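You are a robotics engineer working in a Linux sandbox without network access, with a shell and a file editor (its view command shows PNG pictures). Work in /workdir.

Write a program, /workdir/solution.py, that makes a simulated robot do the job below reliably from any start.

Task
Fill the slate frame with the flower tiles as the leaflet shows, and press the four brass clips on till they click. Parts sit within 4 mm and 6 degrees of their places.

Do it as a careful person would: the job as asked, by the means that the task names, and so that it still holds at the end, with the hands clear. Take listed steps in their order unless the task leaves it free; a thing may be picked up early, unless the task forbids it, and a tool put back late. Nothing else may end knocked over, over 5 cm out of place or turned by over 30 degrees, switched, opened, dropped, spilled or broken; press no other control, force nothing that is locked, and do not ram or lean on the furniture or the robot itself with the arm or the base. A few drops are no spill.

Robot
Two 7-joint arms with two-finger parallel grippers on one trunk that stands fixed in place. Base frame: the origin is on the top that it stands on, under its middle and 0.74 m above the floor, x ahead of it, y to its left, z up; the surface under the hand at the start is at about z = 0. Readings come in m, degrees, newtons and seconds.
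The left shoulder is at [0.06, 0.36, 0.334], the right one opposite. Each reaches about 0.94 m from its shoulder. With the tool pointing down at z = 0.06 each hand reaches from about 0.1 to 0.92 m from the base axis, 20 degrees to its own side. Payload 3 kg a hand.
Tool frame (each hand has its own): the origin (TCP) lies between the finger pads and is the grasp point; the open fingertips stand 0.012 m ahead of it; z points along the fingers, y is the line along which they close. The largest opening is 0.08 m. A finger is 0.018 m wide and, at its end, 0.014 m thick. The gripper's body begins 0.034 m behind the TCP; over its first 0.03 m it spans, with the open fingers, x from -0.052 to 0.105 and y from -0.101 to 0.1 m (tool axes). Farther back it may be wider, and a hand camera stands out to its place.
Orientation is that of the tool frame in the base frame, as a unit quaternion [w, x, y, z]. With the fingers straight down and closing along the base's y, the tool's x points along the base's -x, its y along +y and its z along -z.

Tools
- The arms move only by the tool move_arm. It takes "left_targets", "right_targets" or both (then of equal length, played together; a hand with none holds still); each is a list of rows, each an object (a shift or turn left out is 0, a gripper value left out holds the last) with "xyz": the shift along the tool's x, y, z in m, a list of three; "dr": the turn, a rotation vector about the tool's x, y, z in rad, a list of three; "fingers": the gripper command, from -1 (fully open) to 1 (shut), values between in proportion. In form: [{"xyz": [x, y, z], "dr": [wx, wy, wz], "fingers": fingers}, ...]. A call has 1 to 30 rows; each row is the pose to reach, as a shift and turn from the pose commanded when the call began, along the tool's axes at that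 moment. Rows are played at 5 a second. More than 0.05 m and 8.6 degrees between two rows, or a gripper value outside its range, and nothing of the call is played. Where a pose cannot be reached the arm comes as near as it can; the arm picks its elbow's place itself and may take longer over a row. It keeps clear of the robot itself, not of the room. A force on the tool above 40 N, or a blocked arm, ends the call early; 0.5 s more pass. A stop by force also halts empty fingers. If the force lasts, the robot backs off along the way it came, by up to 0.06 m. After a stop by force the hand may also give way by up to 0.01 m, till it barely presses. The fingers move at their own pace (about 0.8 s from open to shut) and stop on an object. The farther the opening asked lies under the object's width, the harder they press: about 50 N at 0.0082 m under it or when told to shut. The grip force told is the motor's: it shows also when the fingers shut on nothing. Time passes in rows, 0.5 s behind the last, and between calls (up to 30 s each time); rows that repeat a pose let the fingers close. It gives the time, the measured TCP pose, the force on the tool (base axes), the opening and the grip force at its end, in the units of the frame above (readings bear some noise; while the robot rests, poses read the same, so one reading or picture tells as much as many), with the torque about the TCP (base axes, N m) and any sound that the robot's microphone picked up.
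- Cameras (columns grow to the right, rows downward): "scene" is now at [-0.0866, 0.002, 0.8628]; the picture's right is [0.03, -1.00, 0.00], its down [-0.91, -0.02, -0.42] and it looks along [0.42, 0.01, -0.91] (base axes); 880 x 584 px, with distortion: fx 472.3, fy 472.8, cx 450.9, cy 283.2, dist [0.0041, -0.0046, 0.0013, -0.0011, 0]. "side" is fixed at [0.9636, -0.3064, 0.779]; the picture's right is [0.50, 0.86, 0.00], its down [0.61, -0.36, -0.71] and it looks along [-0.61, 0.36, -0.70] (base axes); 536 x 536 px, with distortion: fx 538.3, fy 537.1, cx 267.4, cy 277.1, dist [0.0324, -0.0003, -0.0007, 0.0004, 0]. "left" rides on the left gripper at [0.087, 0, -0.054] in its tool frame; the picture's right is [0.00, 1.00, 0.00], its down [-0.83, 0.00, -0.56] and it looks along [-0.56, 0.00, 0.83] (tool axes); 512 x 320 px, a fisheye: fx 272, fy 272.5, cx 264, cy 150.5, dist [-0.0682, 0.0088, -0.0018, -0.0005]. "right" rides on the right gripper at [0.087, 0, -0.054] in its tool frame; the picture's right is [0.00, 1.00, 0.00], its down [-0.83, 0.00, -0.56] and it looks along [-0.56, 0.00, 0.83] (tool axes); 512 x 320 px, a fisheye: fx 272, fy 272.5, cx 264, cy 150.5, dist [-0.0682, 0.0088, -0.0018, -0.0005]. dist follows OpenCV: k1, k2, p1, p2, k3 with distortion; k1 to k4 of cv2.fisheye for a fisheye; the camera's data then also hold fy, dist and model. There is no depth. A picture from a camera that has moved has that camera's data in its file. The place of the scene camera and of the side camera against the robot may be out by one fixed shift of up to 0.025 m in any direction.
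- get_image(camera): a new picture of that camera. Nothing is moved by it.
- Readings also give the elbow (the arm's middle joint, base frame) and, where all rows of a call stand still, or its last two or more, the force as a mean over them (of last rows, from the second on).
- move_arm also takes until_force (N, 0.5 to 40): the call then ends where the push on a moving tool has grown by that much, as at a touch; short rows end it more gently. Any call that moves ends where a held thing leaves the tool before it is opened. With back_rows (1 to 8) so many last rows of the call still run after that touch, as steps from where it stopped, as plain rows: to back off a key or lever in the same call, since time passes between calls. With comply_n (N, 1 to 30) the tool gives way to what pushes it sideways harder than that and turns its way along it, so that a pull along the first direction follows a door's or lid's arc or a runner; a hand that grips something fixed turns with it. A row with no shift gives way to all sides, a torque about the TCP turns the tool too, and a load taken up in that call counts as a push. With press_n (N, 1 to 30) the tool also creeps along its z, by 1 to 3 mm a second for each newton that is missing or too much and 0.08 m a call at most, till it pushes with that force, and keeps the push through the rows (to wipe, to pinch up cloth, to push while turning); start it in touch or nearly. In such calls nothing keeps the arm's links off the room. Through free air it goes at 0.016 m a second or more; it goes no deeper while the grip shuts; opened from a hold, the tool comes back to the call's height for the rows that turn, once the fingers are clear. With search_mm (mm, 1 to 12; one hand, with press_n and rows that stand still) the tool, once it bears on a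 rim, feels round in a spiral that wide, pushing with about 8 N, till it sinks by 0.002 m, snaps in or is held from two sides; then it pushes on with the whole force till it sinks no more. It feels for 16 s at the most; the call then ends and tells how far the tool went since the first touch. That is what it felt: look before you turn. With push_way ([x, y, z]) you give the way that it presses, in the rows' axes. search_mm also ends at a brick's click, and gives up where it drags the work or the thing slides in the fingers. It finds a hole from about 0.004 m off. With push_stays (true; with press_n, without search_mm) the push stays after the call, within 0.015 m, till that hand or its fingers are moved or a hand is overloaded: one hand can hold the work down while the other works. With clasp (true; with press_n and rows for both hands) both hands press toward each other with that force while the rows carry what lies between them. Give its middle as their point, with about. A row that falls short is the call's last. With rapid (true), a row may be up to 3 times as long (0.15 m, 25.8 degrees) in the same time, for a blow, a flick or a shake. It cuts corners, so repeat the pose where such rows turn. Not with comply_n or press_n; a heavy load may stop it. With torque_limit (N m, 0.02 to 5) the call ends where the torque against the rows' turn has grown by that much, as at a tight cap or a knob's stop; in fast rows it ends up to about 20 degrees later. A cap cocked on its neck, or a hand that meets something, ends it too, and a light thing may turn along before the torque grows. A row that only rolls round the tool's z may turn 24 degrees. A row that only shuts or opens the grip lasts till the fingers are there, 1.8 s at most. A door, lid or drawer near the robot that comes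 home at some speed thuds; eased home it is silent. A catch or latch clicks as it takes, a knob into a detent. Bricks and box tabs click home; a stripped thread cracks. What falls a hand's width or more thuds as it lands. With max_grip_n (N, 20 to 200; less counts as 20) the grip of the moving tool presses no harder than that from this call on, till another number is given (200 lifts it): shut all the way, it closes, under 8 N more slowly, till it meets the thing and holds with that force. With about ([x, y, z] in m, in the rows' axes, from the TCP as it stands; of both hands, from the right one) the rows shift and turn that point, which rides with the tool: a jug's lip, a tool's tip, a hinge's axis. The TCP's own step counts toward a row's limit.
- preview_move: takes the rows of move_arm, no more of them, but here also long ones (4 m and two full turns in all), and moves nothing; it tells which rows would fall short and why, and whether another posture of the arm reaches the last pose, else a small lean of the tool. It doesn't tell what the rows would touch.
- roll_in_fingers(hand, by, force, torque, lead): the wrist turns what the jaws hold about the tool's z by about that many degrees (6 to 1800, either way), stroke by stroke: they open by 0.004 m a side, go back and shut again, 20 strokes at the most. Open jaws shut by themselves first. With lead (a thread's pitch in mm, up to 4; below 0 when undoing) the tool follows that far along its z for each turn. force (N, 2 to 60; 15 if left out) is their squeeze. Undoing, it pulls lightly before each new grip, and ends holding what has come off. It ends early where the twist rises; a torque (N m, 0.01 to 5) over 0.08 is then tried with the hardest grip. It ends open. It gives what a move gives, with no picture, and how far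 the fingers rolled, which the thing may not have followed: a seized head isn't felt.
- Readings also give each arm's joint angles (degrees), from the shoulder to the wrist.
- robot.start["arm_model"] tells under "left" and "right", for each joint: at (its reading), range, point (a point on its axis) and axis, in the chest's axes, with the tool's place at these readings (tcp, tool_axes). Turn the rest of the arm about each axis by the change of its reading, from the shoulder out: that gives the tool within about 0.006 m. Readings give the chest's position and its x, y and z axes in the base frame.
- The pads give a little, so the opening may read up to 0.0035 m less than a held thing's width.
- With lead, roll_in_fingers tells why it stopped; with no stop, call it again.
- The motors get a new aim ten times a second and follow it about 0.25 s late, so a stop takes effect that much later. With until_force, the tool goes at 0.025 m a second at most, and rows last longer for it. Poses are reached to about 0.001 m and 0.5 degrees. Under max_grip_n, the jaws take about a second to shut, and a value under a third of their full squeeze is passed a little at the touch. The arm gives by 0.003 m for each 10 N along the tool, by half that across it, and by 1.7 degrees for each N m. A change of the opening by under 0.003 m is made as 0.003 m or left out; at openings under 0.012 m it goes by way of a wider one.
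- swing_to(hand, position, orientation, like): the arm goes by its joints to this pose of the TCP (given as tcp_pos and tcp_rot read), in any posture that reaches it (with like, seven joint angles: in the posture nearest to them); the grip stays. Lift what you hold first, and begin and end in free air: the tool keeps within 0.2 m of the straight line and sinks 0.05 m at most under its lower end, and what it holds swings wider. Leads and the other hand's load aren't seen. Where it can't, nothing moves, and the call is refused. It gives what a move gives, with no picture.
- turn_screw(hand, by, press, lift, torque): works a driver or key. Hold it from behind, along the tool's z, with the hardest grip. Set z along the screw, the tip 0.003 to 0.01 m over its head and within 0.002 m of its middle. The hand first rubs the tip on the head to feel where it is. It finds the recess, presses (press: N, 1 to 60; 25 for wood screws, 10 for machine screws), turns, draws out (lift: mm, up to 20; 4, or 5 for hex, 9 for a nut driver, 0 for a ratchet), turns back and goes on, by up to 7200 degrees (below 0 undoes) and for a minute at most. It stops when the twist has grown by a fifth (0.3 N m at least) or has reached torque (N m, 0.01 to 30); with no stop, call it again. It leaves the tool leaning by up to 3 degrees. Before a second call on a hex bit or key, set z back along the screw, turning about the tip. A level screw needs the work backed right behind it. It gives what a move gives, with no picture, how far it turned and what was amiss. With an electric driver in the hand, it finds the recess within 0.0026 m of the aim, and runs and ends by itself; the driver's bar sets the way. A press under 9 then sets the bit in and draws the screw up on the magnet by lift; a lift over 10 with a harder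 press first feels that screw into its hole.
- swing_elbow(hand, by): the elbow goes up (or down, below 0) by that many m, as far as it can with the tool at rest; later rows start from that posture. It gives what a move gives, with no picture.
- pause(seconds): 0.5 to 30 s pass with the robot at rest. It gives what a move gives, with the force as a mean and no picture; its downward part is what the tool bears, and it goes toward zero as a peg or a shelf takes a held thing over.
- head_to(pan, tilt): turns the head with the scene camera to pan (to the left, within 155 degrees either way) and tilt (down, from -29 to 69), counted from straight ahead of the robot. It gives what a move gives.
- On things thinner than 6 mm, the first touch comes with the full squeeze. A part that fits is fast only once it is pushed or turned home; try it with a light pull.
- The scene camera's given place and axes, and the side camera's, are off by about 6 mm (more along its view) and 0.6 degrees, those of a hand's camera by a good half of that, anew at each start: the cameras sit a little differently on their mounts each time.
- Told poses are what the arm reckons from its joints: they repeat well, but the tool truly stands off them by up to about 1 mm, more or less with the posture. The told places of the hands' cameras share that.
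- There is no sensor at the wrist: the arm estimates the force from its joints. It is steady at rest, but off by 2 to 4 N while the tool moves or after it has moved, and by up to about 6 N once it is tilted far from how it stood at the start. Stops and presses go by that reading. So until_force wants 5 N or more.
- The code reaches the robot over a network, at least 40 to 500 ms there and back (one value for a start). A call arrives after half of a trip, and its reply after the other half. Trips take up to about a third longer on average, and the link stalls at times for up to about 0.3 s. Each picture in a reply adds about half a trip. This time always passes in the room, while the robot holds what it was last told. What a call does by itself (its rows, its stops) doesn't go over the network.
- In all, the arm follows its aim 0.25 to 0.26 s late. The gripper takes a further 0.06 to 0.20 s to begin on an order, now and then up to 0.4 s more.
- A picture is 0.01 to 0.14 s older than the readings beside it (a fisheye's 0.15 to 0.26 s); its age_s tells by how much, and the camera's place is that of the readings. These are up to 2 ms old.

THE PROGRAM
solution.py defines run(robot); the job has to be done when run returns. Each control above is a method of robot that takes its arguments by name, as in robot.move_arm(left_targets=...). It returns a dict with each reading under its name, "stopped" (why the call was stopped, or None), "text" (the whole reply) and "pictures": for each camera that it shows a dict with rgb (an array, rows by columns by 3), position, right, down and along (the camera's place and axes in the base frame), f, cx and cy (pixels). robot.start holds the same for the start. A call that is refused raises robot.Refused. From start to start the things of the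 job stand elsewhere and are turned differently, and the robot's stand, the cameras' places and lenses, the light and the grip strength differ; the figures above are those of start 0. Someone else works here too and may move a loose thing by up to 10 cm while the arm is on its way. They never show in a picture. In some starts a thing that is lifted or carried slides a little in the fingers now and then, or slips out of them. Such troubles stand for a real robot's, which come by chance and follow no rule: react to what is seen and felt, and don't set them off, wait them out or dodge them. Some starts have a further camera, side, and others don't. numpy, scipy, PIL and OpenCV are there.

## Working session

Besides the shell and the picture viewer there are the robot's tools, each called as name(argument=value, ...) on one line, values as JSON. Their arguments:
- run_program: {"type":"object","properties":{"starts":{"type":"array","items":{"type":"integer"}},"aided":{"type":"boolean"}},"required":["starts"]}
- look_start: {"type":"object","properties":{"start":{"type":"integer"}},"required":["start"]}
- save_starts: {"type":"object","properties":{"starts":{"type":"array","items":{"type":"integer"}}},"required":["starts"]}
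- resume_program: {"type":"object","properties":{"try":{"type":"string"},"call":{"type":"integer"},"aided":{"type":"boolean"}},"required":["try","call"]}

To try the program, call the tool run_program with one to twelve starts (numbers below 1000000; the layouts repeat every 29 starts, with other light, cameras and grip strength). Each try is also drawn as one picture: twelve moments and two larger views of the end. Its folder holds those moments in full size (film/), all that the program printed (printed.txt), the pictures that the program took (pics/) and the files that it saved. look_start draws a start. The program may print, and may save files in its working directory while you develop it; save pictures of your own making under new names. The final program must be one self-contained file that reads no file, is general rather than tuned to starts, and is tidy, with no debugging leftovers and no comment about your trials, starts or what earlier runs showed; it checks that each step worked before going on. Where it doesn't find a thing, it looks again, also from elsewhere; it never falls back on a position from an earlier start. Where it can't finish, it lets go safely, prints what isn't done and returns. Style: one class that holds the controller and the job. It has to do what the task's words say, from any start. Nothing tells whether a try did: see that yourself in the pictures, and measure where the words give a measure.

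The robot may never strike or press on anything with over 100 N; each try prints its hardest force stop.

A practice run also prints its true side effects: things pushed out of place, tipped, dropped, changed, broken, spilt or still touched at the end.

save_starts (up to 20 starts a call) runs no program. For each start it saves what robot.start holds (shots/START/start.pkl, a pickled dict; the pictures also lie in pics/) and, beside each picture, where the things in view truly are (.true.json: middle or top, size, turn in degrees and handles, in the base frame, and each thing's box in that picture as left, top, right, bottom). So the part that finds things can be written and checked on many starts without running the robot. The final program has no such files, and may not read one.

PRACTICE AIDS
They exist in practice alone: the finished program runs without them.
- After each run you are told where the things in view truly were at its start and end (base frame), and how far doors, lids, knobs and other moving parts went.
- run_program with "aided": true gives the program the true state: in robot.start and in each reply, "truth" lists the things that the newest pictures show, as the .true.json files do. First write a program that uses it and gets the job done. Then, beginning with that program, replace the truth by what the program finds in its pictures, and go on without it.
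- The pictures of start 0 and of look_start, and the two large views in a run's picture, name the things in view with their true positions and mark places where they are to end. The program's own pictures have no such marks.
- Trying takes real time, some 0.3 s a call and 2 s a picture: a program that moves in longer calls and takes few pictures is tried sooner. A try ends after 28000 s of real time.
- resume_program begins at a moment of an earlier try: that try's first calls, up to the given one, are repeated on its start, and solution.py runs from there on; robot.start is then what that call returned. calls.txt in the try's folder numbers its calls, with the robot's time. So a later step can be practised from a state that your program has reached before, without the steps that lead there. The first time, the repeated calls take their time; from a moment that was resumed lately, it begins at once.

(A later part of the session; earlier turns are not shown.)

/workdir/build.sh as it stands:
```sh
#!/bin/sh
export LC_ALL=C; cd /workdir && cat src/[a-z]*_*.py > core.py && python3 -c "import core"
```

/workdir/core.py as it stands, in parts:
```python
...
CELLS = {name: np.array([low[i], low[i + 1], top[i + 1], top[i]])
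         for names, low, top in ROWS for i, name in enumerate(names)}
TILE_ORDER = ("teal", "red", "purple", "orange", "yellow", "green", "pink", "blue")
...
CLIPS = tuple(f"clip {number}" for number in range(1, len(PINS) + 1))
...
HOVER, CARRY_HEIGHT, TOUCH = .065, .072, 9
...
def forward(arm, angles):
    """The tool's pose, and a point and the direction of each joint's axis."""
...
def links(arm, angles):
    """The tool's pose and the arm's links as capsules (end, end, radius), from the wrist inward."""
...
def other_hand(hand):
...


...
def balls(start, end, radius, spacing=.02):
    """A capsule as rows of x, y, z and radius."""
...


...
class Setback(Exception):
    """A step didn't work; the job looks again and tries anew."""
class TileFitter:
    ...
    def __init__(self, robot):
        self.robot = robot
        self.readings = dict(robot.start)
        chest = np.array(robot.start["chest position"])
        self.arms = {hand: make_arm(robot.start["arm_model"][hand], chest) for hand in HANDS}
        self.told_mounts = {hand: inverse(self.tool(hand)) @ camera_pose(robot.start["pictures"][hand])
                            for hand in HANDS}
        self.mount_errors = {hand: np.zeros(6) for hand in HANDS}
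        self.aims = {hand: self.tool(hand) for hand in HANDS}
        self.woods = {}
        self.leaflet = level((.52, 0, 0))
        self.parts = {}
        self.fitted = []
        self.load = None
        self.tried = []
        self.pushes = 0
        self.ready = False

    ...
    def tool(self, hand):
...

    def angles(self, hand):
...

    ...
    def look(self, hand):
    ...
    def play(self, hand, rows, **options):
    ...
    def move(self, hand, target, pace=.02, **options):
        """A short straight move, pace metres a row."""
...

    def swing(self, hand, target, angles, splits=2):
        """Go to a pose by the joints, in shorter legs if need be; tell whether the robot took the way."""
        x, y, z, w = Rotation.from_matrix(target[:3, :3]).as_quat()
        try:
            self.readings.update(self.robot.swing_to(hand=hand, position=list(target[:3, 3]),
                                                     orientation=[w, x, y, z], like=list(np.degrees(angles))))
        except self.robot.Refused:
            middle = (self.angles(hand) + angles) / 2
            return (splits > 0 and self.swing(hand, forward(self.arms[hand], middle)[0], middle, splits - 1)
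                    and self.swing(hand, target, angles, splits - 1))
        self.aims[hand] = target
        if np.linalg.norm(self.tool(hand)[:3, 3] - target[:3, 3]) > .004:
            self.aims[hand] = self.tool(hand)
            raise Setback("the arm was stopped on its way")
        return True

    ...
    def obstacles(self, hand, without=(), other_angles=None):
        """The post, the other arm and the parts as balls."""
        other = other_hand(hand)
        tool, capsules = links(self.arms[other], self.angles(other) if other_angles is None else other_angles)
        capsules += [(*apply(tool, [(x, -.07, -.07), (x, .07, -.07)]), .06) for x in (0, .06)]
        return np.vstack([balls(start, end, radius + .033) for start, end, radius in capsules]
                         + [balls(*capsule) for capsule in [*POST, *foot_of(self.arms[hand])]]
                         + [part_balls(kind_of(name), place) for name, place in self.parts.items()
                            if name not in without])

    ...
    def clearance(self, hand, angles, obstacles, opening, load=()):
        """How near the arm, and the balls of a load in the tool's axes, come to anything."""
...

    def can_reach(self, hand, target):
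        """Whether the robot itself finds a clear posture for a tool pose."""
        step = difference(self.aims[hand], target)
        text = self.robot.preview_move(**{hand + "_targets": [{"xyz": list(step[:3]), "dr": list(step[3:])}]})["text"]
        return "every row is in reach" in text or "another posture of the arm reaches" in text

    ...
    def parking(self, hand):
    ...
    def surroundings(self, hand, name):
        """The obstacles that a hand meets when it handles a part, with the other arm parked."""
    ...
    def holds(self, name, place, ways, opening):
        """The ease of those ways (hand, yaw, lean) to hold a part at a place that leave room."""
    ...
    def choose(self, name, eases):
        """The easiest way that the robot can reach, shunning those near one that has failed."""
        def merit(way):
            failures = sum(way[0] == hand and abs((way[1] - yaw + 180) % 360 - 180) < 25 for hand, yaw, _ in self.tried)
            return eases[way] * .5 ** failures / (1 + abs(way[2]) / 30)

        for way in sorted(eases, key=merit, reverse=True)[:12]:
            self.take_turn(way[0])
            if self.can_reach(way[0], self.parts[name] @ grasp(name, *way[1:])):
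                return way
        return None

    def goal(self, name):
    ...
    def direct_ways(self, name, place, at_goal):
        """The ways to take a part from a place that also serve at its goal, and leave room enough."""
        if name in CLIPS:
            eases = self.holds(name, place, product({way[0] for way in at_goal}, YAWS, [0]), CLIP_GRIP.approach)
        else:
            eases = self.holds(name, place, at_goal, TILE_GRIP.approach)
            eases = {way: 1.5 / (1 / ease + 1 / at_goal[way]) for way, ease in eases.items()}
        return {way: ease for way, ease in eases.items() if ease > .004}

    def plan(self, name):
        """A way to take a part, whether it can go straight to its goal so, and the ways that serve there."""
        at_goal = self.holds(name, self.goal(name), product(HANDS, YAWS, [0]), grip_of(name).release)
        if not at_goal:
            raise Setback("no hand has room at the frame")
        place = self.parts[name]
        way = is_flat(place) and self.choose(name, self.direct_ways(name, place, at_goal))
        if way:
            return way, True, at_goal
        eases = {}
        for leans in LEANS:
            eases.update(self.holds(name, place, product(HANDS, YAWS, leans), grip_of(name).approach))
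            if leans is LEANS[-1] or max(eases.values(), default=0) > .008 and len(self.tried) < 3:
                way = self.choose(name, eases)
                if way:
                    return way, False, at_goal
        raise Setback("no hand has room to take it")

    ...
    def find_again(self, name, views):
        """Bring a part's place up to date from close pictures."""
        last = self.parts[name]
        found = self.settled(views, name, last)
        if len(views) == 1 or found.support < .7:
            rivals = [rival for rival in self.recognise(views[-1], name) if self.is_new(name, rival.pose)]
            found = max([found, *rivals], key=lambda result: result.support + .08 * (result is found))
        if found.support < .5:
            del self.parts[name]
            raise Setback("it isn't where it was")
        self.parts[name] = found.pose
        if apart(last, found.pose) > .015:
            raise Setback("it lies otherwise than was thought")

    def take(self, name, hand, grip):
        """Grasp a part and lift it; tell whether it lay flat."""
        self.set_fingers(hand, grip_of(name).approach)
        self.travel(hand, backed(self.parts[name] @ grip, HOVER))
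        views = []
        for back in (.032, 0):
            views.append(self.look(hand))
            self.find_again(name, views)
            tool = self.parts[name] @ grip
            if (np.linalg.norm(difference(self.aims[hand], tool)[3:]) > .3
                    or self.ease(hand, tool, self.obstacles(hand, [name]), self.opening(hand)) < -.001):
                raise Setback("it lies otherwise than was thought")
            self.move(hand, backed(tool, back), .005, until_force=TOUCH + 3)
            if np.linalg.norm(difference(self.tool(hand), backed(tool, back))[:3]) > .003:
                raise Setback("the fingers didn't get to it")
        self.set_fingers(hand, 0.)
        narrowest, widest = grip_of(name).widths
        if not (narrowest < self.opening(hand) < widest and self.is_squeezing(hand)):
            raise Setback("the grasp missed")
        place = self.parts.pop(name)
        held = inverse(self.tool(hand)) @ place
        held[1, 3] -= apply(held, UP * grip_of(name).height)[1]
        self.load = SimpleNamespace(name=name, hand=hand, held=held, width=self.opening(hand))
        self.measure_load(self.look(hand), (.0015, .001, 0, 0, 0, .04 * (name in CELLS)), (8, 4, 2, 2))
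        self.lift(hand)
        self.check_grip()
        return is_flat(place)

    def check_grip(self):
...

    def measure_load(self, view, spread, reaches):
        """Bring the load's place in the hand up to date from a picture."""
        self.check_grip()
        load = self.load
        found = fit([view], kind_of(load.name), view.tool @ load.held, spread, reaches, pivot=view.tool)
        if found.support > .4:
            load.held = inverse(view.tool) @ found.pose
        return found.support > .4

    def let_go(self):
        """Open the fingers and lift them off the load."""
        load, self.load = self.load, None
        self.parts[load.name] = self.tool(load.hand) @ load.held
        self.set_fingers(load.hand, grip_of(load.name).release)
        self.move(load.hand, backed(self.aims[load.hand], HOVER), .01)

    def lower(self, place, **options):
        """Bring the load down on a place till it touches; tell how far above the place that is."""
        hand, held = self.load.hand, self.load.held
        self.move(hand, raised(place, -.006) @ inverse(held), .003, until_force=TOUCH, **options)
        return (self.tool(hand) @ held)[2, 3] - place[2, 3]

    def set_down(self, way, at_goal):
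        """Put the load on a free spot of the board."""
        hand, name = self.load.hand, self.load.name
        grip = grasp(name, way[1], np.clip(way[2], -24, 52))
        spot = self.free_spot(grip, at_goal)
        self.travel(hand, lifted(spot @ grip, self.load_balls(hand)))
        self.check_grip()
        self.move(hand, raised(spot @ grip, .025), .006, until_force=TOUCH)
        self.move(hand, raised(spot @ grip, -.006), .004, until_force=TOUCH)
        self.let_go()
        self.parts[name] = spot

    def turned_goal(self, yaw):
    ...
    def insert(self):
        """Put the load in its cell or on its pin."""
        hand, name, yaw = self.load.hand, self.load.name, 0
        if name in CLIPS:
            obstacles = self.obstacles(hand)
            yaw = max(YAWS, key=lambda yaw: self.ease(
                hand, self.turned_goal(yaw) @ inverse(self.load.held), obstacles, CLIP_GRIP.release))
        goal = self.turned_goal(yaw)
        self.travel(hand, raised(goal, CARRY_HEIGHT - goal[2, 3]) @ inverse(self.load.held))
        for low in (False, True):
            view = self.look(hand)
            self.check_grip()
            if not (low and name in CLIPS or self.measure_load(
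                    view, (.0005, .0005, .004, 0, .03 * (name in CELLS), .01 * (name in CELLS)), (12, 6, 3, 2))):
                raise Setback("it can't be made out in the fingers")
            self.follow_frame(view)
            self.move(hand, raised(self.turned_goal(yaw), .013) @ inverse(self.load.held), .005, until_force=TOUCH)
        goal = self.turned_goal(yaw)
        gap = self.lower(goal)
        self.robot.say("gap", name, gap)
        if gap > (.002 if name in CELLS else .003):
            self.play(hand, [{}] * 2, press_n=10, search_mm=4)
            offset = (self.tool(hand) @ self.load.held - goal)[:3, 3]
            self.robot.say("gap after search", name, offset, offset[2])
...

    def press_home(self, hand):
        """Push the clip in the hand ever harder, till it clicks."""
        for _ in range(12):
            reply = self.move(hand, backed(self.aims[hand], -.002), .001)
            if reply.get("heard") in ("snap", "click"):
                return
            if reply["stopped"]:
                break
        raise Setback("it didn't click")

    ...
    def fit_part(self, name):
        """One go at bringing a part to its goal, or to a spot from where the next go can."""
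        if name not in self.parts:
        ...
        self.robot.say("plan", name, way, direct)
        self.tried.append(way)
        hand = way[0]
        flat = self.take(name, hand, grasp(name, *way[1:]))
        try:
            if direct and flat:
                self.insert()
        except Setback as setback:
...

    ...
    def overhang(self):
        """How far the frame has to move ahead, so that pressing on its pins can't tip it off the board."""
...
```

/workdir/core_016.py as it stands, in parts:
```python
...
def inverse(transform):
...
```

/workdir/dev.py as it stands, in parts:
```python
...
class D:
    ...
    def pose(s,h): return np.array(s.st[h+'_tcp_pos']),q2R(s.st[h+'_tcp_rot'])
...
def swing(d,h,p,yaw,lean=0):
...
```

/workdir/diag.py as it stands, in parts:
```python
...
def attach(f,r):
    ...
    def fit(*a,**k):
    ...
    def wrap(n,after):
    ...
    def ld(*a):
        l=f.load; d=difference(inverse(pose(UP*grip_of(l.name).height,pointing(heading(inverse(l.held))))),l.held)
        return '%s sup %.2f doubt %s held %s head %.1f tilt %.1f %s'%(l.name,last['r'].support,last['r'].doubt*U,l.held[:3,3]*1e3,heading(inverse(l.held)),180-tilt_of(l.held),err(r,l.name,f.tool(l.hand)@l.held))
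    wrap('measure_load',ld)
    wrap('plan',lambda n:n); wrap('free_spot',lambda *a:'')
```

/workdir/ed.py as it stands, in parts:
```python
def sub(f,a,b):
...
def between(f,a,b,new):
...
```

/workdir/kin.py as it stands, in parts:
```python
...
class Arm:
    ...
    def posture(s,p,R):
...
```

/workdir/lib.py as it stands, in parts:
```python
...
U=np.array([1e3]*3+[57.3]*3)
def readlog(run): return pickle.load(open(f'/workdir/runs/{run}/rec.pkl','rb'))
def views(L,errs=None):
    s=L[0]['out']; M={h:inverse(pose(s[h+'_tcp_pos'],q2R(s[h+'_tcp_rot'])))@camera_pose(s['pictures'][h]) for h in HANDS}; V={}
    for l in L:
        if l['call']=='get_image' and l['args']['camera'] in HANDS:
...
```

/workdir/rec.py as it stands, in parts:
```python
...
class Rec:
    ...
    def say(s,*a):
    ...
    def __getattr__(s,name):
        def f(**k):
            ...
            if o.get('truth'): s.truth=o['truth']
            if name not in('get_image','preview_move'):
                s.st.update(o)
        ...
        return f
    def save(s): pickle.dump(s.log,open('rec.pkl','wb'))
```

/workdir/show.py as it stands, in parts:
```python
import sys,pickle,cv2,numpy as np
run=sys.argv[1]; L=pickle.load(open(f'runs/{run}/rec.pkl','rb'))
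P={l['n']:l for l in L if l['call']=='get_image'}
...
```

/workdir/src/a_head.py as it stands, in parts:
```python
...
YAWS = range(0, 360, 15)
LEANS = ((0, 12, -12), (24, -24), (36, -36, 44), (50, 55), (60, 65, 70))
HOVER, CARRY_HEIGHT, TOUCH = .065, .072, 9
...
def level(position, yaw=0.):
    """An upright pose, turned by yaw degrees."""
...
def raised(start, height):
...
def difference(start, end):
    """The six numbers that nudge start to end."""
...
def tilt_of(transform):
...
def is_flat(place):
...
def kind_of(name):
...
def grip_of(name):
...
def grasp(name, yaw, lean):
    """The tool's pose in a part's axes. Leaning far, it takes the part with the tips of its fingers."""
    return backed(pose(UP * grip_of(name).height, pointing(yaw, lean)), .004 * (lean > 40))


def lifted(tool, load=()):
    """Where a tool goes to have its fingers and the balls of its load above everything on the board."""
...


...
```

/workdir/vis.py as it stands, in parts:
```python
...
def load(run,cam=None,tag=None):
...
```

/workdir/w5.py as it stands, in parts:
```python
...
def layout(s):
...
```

```bash
cd /workdir && python3 - <<'E'
from ed import *
sub('d_control','radius + .033) for start','radius + .045) for start')
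sub('a_head','.004 * (lean > 40)','.006 * (lean > 40)')
sub('a_head','(50, 55), (60, 65, 70))','(50, 55, 58, 61, 64, 67, 70))')
sub('d_control','''            middle = (self.angles(hand) + angles) / 2
            return (splits > 0 and self.swing(hand, forward(self.arms[hand], middle)[0], middle, splits - 1)
                    and self.swing(hand, target, angles, splits - 1))
''','''            middle = (self.angles(hand) + angles) / 2
            if np.abs(angles - middle).max() > .12:
                return (splits > 0 and self.swing(hand, forward(self.arms[hand], middle)[0], middle, splits - 1)
                        and self.swing(hand, target, angles, splits - 1))
            if not self.can_reach(hand, target, straight=True):
                return False
            self.move(hand, target)
''')
sub('d_control','angles, splits=2)','angles, splits=4)')
between('d_control','    def can_reach','    def lift','''    def can_reach(self, hand, target, straight=False):
        """Whether the robot itself finds a clear posture for a tool pose, or a straight way there."""
        step = difference(self.aims[hand], target)
        text = self.robot.preview_move(**{hand + "_targets": [{"xyz": list(step[:3]), "dr": list(step[3:])}]})["text"]
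        return "every row is in reach" in text or not straight and "another posture of the arm reaches" in text

''')
sub('f_job','''            failures = sum(way[0] == hand and abs((way[1] - yaw + 180) % 360 - 180) < 25 for hand, yaw, _ in self.tried)
''','''            failures = sum(.5 + (abs((way[1] - yaw + 180) % 360 - 180) < 25) for hand, yaw, _ in self.failed if hand == way[0])
''')
sub('f_job','reverse=True)[:12]','reverse=True)[:50]')
sub('f_job','way = is_flat(place) and self.choose','way = is_flat(place) and len(self.failed) < 3 and self.choose')
sub('f_job','len(self.tried) < 3:','len(self.failed) < 4:')
sub('f_job','''        raise Setback("no hand has room to take it")''','''        del self.parts[name]
        raise Setback("no hand has room to take it")''')
sub('f_job','''        self.tried.append(way)
        hand = way[0]
        flat = self.take(name, hand, grasp(name, *way[1:]))
''','''        hand = way[0]
        self.failed.append(way)
        flat = self.take(name, hand, grasp(name, *way[1:]))
        self.failed = []
''')
sub('f_job','        self.tried = []\n','        self.failed = []\n')
sub('d_control','        self.tried = []\n','        self.failed = []\n')
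between('f_job','        goal = self.turned_goal(yaw)\n        gap = self.lower','        if name in CLIPS:\n            self.press_home','''        self.sink(self.turned_goal(yaw))
''')
between('f_job','    def lower(self','    def set_down','')
sub('f_job','    def press_home(self','''    def sink(self, goal):
        """Lower the load into its goal; where it is held up, press it, and then feel round for the way in."""
        hand, name = self.load.hand, self.load.name
        self.move(hand, raised(goal, -.006) @ inverse(self.load.held), .003, until_force=TOUCH)
        for options in ({"press_n": 14}, {"press_n": 10, "search_mm": 4}, None):
            self.check_grip()
            offset = (self.tool(hand) @ self.load.held - goal)[:3, 3]
            self.robot.say("gap", name, (offset * 1e3).round(1), offset[2])
            if offset[2] < (.002 if name in CELLS else .003) + .0015 * (options is None):
                break
            if options is None:
                raise Setback("it didn't go in")
            self.play(hand, [{}] * 5, **options)
        if name in CELLS and np.hypot(*offset[:2]) > .003:
            self.move(hand, pose([*-offset[:2], .0005]) @ self.aims[hand], .001, until_force=6)

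    def press_home(self''')
sub('f_job','''            if not (low and name in CLIPS or self.measure_load(
                    view, (.0005, .0005, .004, 0, .03 * (name in CELLS), .01 * (name in CELLS)), (12, 6, 3, 2))):
                raise Setback("it can't be made out in the fingers")
''','''            if not (low and name in CLIPS):
                self.watch_load(view)
''')
between('f_job','    def measure_load','    def let_go','''    def measure_load(self, view, spread, reaches):
        """How the load sits in the hand by a picture, and how well that is supported."""
        self.check_grip()
        found = fit([view], kind_of(self.load.name), view.tool @ self.load.held,
                    np.multiply(spread, [1] * 3 + [self.load.name in CELLS] * 3), reaches, pivot=view.tool)
        return inverse(view.tool) @ found.pose, found.support

    def watch_load(self, view):
        """Follow the load if it has slid in the fingers, as long as it still hangs level."""
        held, support = self.measure_load(view, (.0005, .0005, .001, 0, .01, .01), (4, 2, 2))
        if support < .85:
            slid = self.measure_load(view, (.002, .0007, .004, .02, .06, .04), (14, 8, 4, 2))
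            if slid[1] > support + .15:
                held, support = slid
        if support < .45:
            raise Setback("it can't be made out in the fingers")
        self.load.held = held
        if 180 - tilt_of(held) > 4:
            raise Setback("it has tipped in the fingers")

''')
sub('f_job','''        self.measure_load(self.look(hand), (.0015, .001, 0, 0, 0, .04 * (name in CELLS)), (8, 4, 2, 2))
''','''        seen, support = self.measure_load(self.look(hand), (.0015, .001, 0, 0, 0, .04), (8, 4, 2, 2))
        if support > .45:
            self.load.held = seen
''')
s=open('diag.py').read()
s=s.replace("wrap('measure_load',ld)","wrap('watch_load',ld); wrap('take',ld)").replace("'%s sup %.2f doubt %s held","'%s sup %.2f held").replace("last['r'].support,last['r'].doubt*U,l.held","last['r'].support,l.held")
open('diag.py','w').write(s)
s=open('rec.py').read()
s=s.replace("    def save(s): pickle.dump(s.log,open('rec.pkl','wb'))","    def save(s):\n        import gzip\n        pickle.dump(s.log,gzip.open('rec.pkl.gz','wb',1))")
open('rec.py','w').write(s)
s=open('lib.py').read()
s=s.replace("def readlog(run): return pickle.load(open(f'/workdir/runs/{run}/rec.pkl','rb'))","def readlog(run):\n    import gzip,os\n    p=f'/workdir/runs/{run}/rec.pkl'\n    return pickle.load(open(p,'rb') if os.path.exists(p) else gzip.open(p+'.gz'))")
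open('lib.py','w').write(s)
s=open('show.py').read()
s=s.replace("L=pickle.load(open(f'runs/{run}/rec.pkl','rb'))","from lib import readlog; L=readlog(run)")
open('show.py','w').write(s)
s=open('rec.py').read()
s=s.replace("            if name not in('get_image','preview_move'):","            if name=='get_image': s.say('pic',s.n)\n            if name not in('get_image','preview_move'):")
open('rec.py','w').write(s)
E
./build.sh; cat > y3.py <<'E'
from w5 import *
for s in range(29):
    f=layout(s); f.take_turn=lambda h:None; f.can_reach=lambda *a:True; out=[]
    ov=f.overhang()
    if ov>.005: f.parts['frame']=pose((ov+.008,0,0))@f.parts['frame']
    for n in [*TILE_ORDER,*CLIPS]:
        if n not in f.parts: continue
        try:
            w,d,g=f.plan(n); e=f.holds(n,f.parts[n],[w],grip_of(n).approach)[w]
            if not d and abs(w[2])>24 or e<.004 or len(g)<4: out.append('%s %s%d e%.0f g%d'%(n,w[0][0],w[2],e*1e3,len(g)))
        except Setback as e: out.append(n+' '+str(e))
        f.parts[n]=f.goal(n); f.fitted.append(n)
    print(s,'; '.join(out),flush=True)
E
time python3 y3.py
```

```text
0 green l36 e26 g37
1 red r64 e10 g43
2 green r61 e9 g37
3 pink r36 e22 g44
4 green l44 e17 g36
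5 green l44 e20 g37
6 green r44 e13 g36; clip 2 no hand has room at the frame
7 orange r44 e16 g42
8 red r61 e8 g44; purple no hand has room at the frame; clip 2 no hand has room at the frame
9 red r44 e11 g44; green r61 e11 g36
10 red r61 e7 g44; green r44 e18 g35; clip 2 no hand has room at the frame
11 green l44 e15 g37
12 green r44 e22 g37
13 pink r44 e16 g26
14 purple no hand has room at the frame; green r44 e22 g34; clip 2 no hand has room at the frame
15 
16 green r44 e10 g37; pink r-36 e15 g44
17 red r61 e12 g44; green l44 e21 g37
18 red r61 e10 g44; green r44 e20 g37
19 green r55 e15 g37
20 green r67 e11 g37
21 red l44 e16 g22; clip 3 no hand has room at the frame
22 red r64 e12 g22; green r44 e18 g34
23 
24 green r61 e7 g37
25 
26 green l44 e14 g37
27 red r64 e9 g43; green r44 e8 g37
28 red l-36 e12 g44; green r44 e20 g37; pink r-36 e11 g44
real	2m39.451s
user	2m37.881s
sys	0m0.103s
```

```bash
cd /workdir && cat > y4.py <<'E'
from w5 import *
for s in (6,8,10,13,14,21,22,25,27,7):
    f=layout(s); ov=f.overhang()
    if ov>.005: f.parts['frame']=pose((ov+.008,0,0))@f.parts['frame']
    f.parts={'frame':f.parts['frame']}; out=[]
    for n in [*TILE_ORDER,*CLIPS]:
        g=f.goal(n); near='left' if g[1,3]>0 else 'right'; far=other_hand(near); r=np.hypot(g[0,3]-.06,abs(g[1,3])-.36)
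        if r<.3:
            ob=f.surroundings(far,n); best=-1
            tool,caps=links(f.arms[near],posture(f.arms[near],f.parking(near))); ob=np.vstack([balls(*c) for c in caps])
            for y in YAWS:
                a=posture(f.arms[far],g@grasp(n,y,0))
                if a is not None: best=max(best,f.clearance(far,a,np.vstack([ob]),.036)); 
            E=[max(f.holds(n,g,product([near],YAWS,[l,-l]),grip_of(n).release).values(),default=0) for l in (0,10,20,30)]
            out.append('%s r%.0f far%.0f near%s'%(n,r*1e3,best*1e3,(np.array(E)*1e3).round().astype(int)))
        f.parts[n]=g
    print(s,'; '.join(out),flush=True)
E
python3 y4.py
```

```text
6 purple r227 far54 near[0 0 3 8]; orange r272 far74 near[ 0  4 11  6]; pink r274 far74 near[ 0  5 11 11]; clip 2 r226 far49 near[0 0 0 5]
8 teal r265 far74 near[ 0  3 10 15]; purple r195 far24 near[0 0 0 4]; orange r231 far55 near[0 0 3 6]; pink r249 far74 near[ 0  0  8 11]; blue r271 far74 near[0 3 3 3]; clip 1 r270 far75 near[0 2 5 5]; clip 2 r183 far9 near[0 0 0 0]; clip 4 r293 far75 near[0 3 3 4]
10 teal r292 far74 near[ 0  9 15 18]; purple r227 far59 near[0 0 2 8]; orange r260 far74 near[0 0 9 6]; pink r281 far74 near[ 0  6 11 11]; clip 1 r293 far75 near[0 4 5 5]; clip 2 r212 far40 near[0 0 0 5]
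13 
14 teal r282 far74 near[ 0  7 13 16]; purple r222 far52 near[0 0 0 8]; orange r252 far74 near[0 0 7 6]; pink r277 far74 near[ 0  5 11 11]; blue r295 far74 near[0 4 4 3]; clip 1 r281 far75 near[0 3 5 5]; clip 2 r205 far31 near[0 0 0 5]
21 red r270 far74 near[ 0  4 11  8]; yellow r259 far74 near[ 0  0 10  4]; green r226 far58 near[0 0 0 0]; clip 3 r216 far42 near[0 0 0 4]
22 teal r274 far74 near[ 0  5 14 20]; red r274 far74 near[ 0  5  9 13]; orange r293 far74 near[ 0  6 10  6]; clip 1 r237 far60 near[0 0 5 5]; clip 2 r269 far75 near[0 3 5 5]
25 
27 pink r256 far74 near[0 0 9 7]; blue r284 far74 near[0 2 2 2]; clip 4 r237 far60 near[0 0 4 5]
7 green r276 far74 near[0 3 4 6]; clip 3 r264 far74 near[0 0 5 5]
```

```bash
cd /workdir && ls && wc -l src/*
```

```text
__pycache__
build.sh
cal.pkl
core.py
core_016.py
dbg.py
dev.py
diag.py
ed.py
hard.pkl
kin.py
lib.py
oracle.pkl
pics
rec.py
replay.py
runs
shots
show.py
sm.py
solution.py
src
start0
t1.py
t2.py
t3.py
t4.py
t5.py
t6.py
t7.py
tiles.pkl
u1.py
u2.py
u3.py
u4.py
u5.py
u6.py
u7.py
u8.py
u9.py
v
vis.py
w1.py
w2.py
w3.py
w4.py
w5.py
w6.py
w7.py
wrapper.py
x1.py
x2.py
x3.py
x4.py
x5.py
x6.py
x7.py
x8.py
x9.py
y1.py
y2.py
y3.py
y4.py
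  209 src/a_head.py
  226 src/b_vision.py
  125 src/bb_find.py
  106 src/c_arm.py
  195 src/d_control.py
  150 src/e_look.py
  397 src/f_job.py
 1408 total
```

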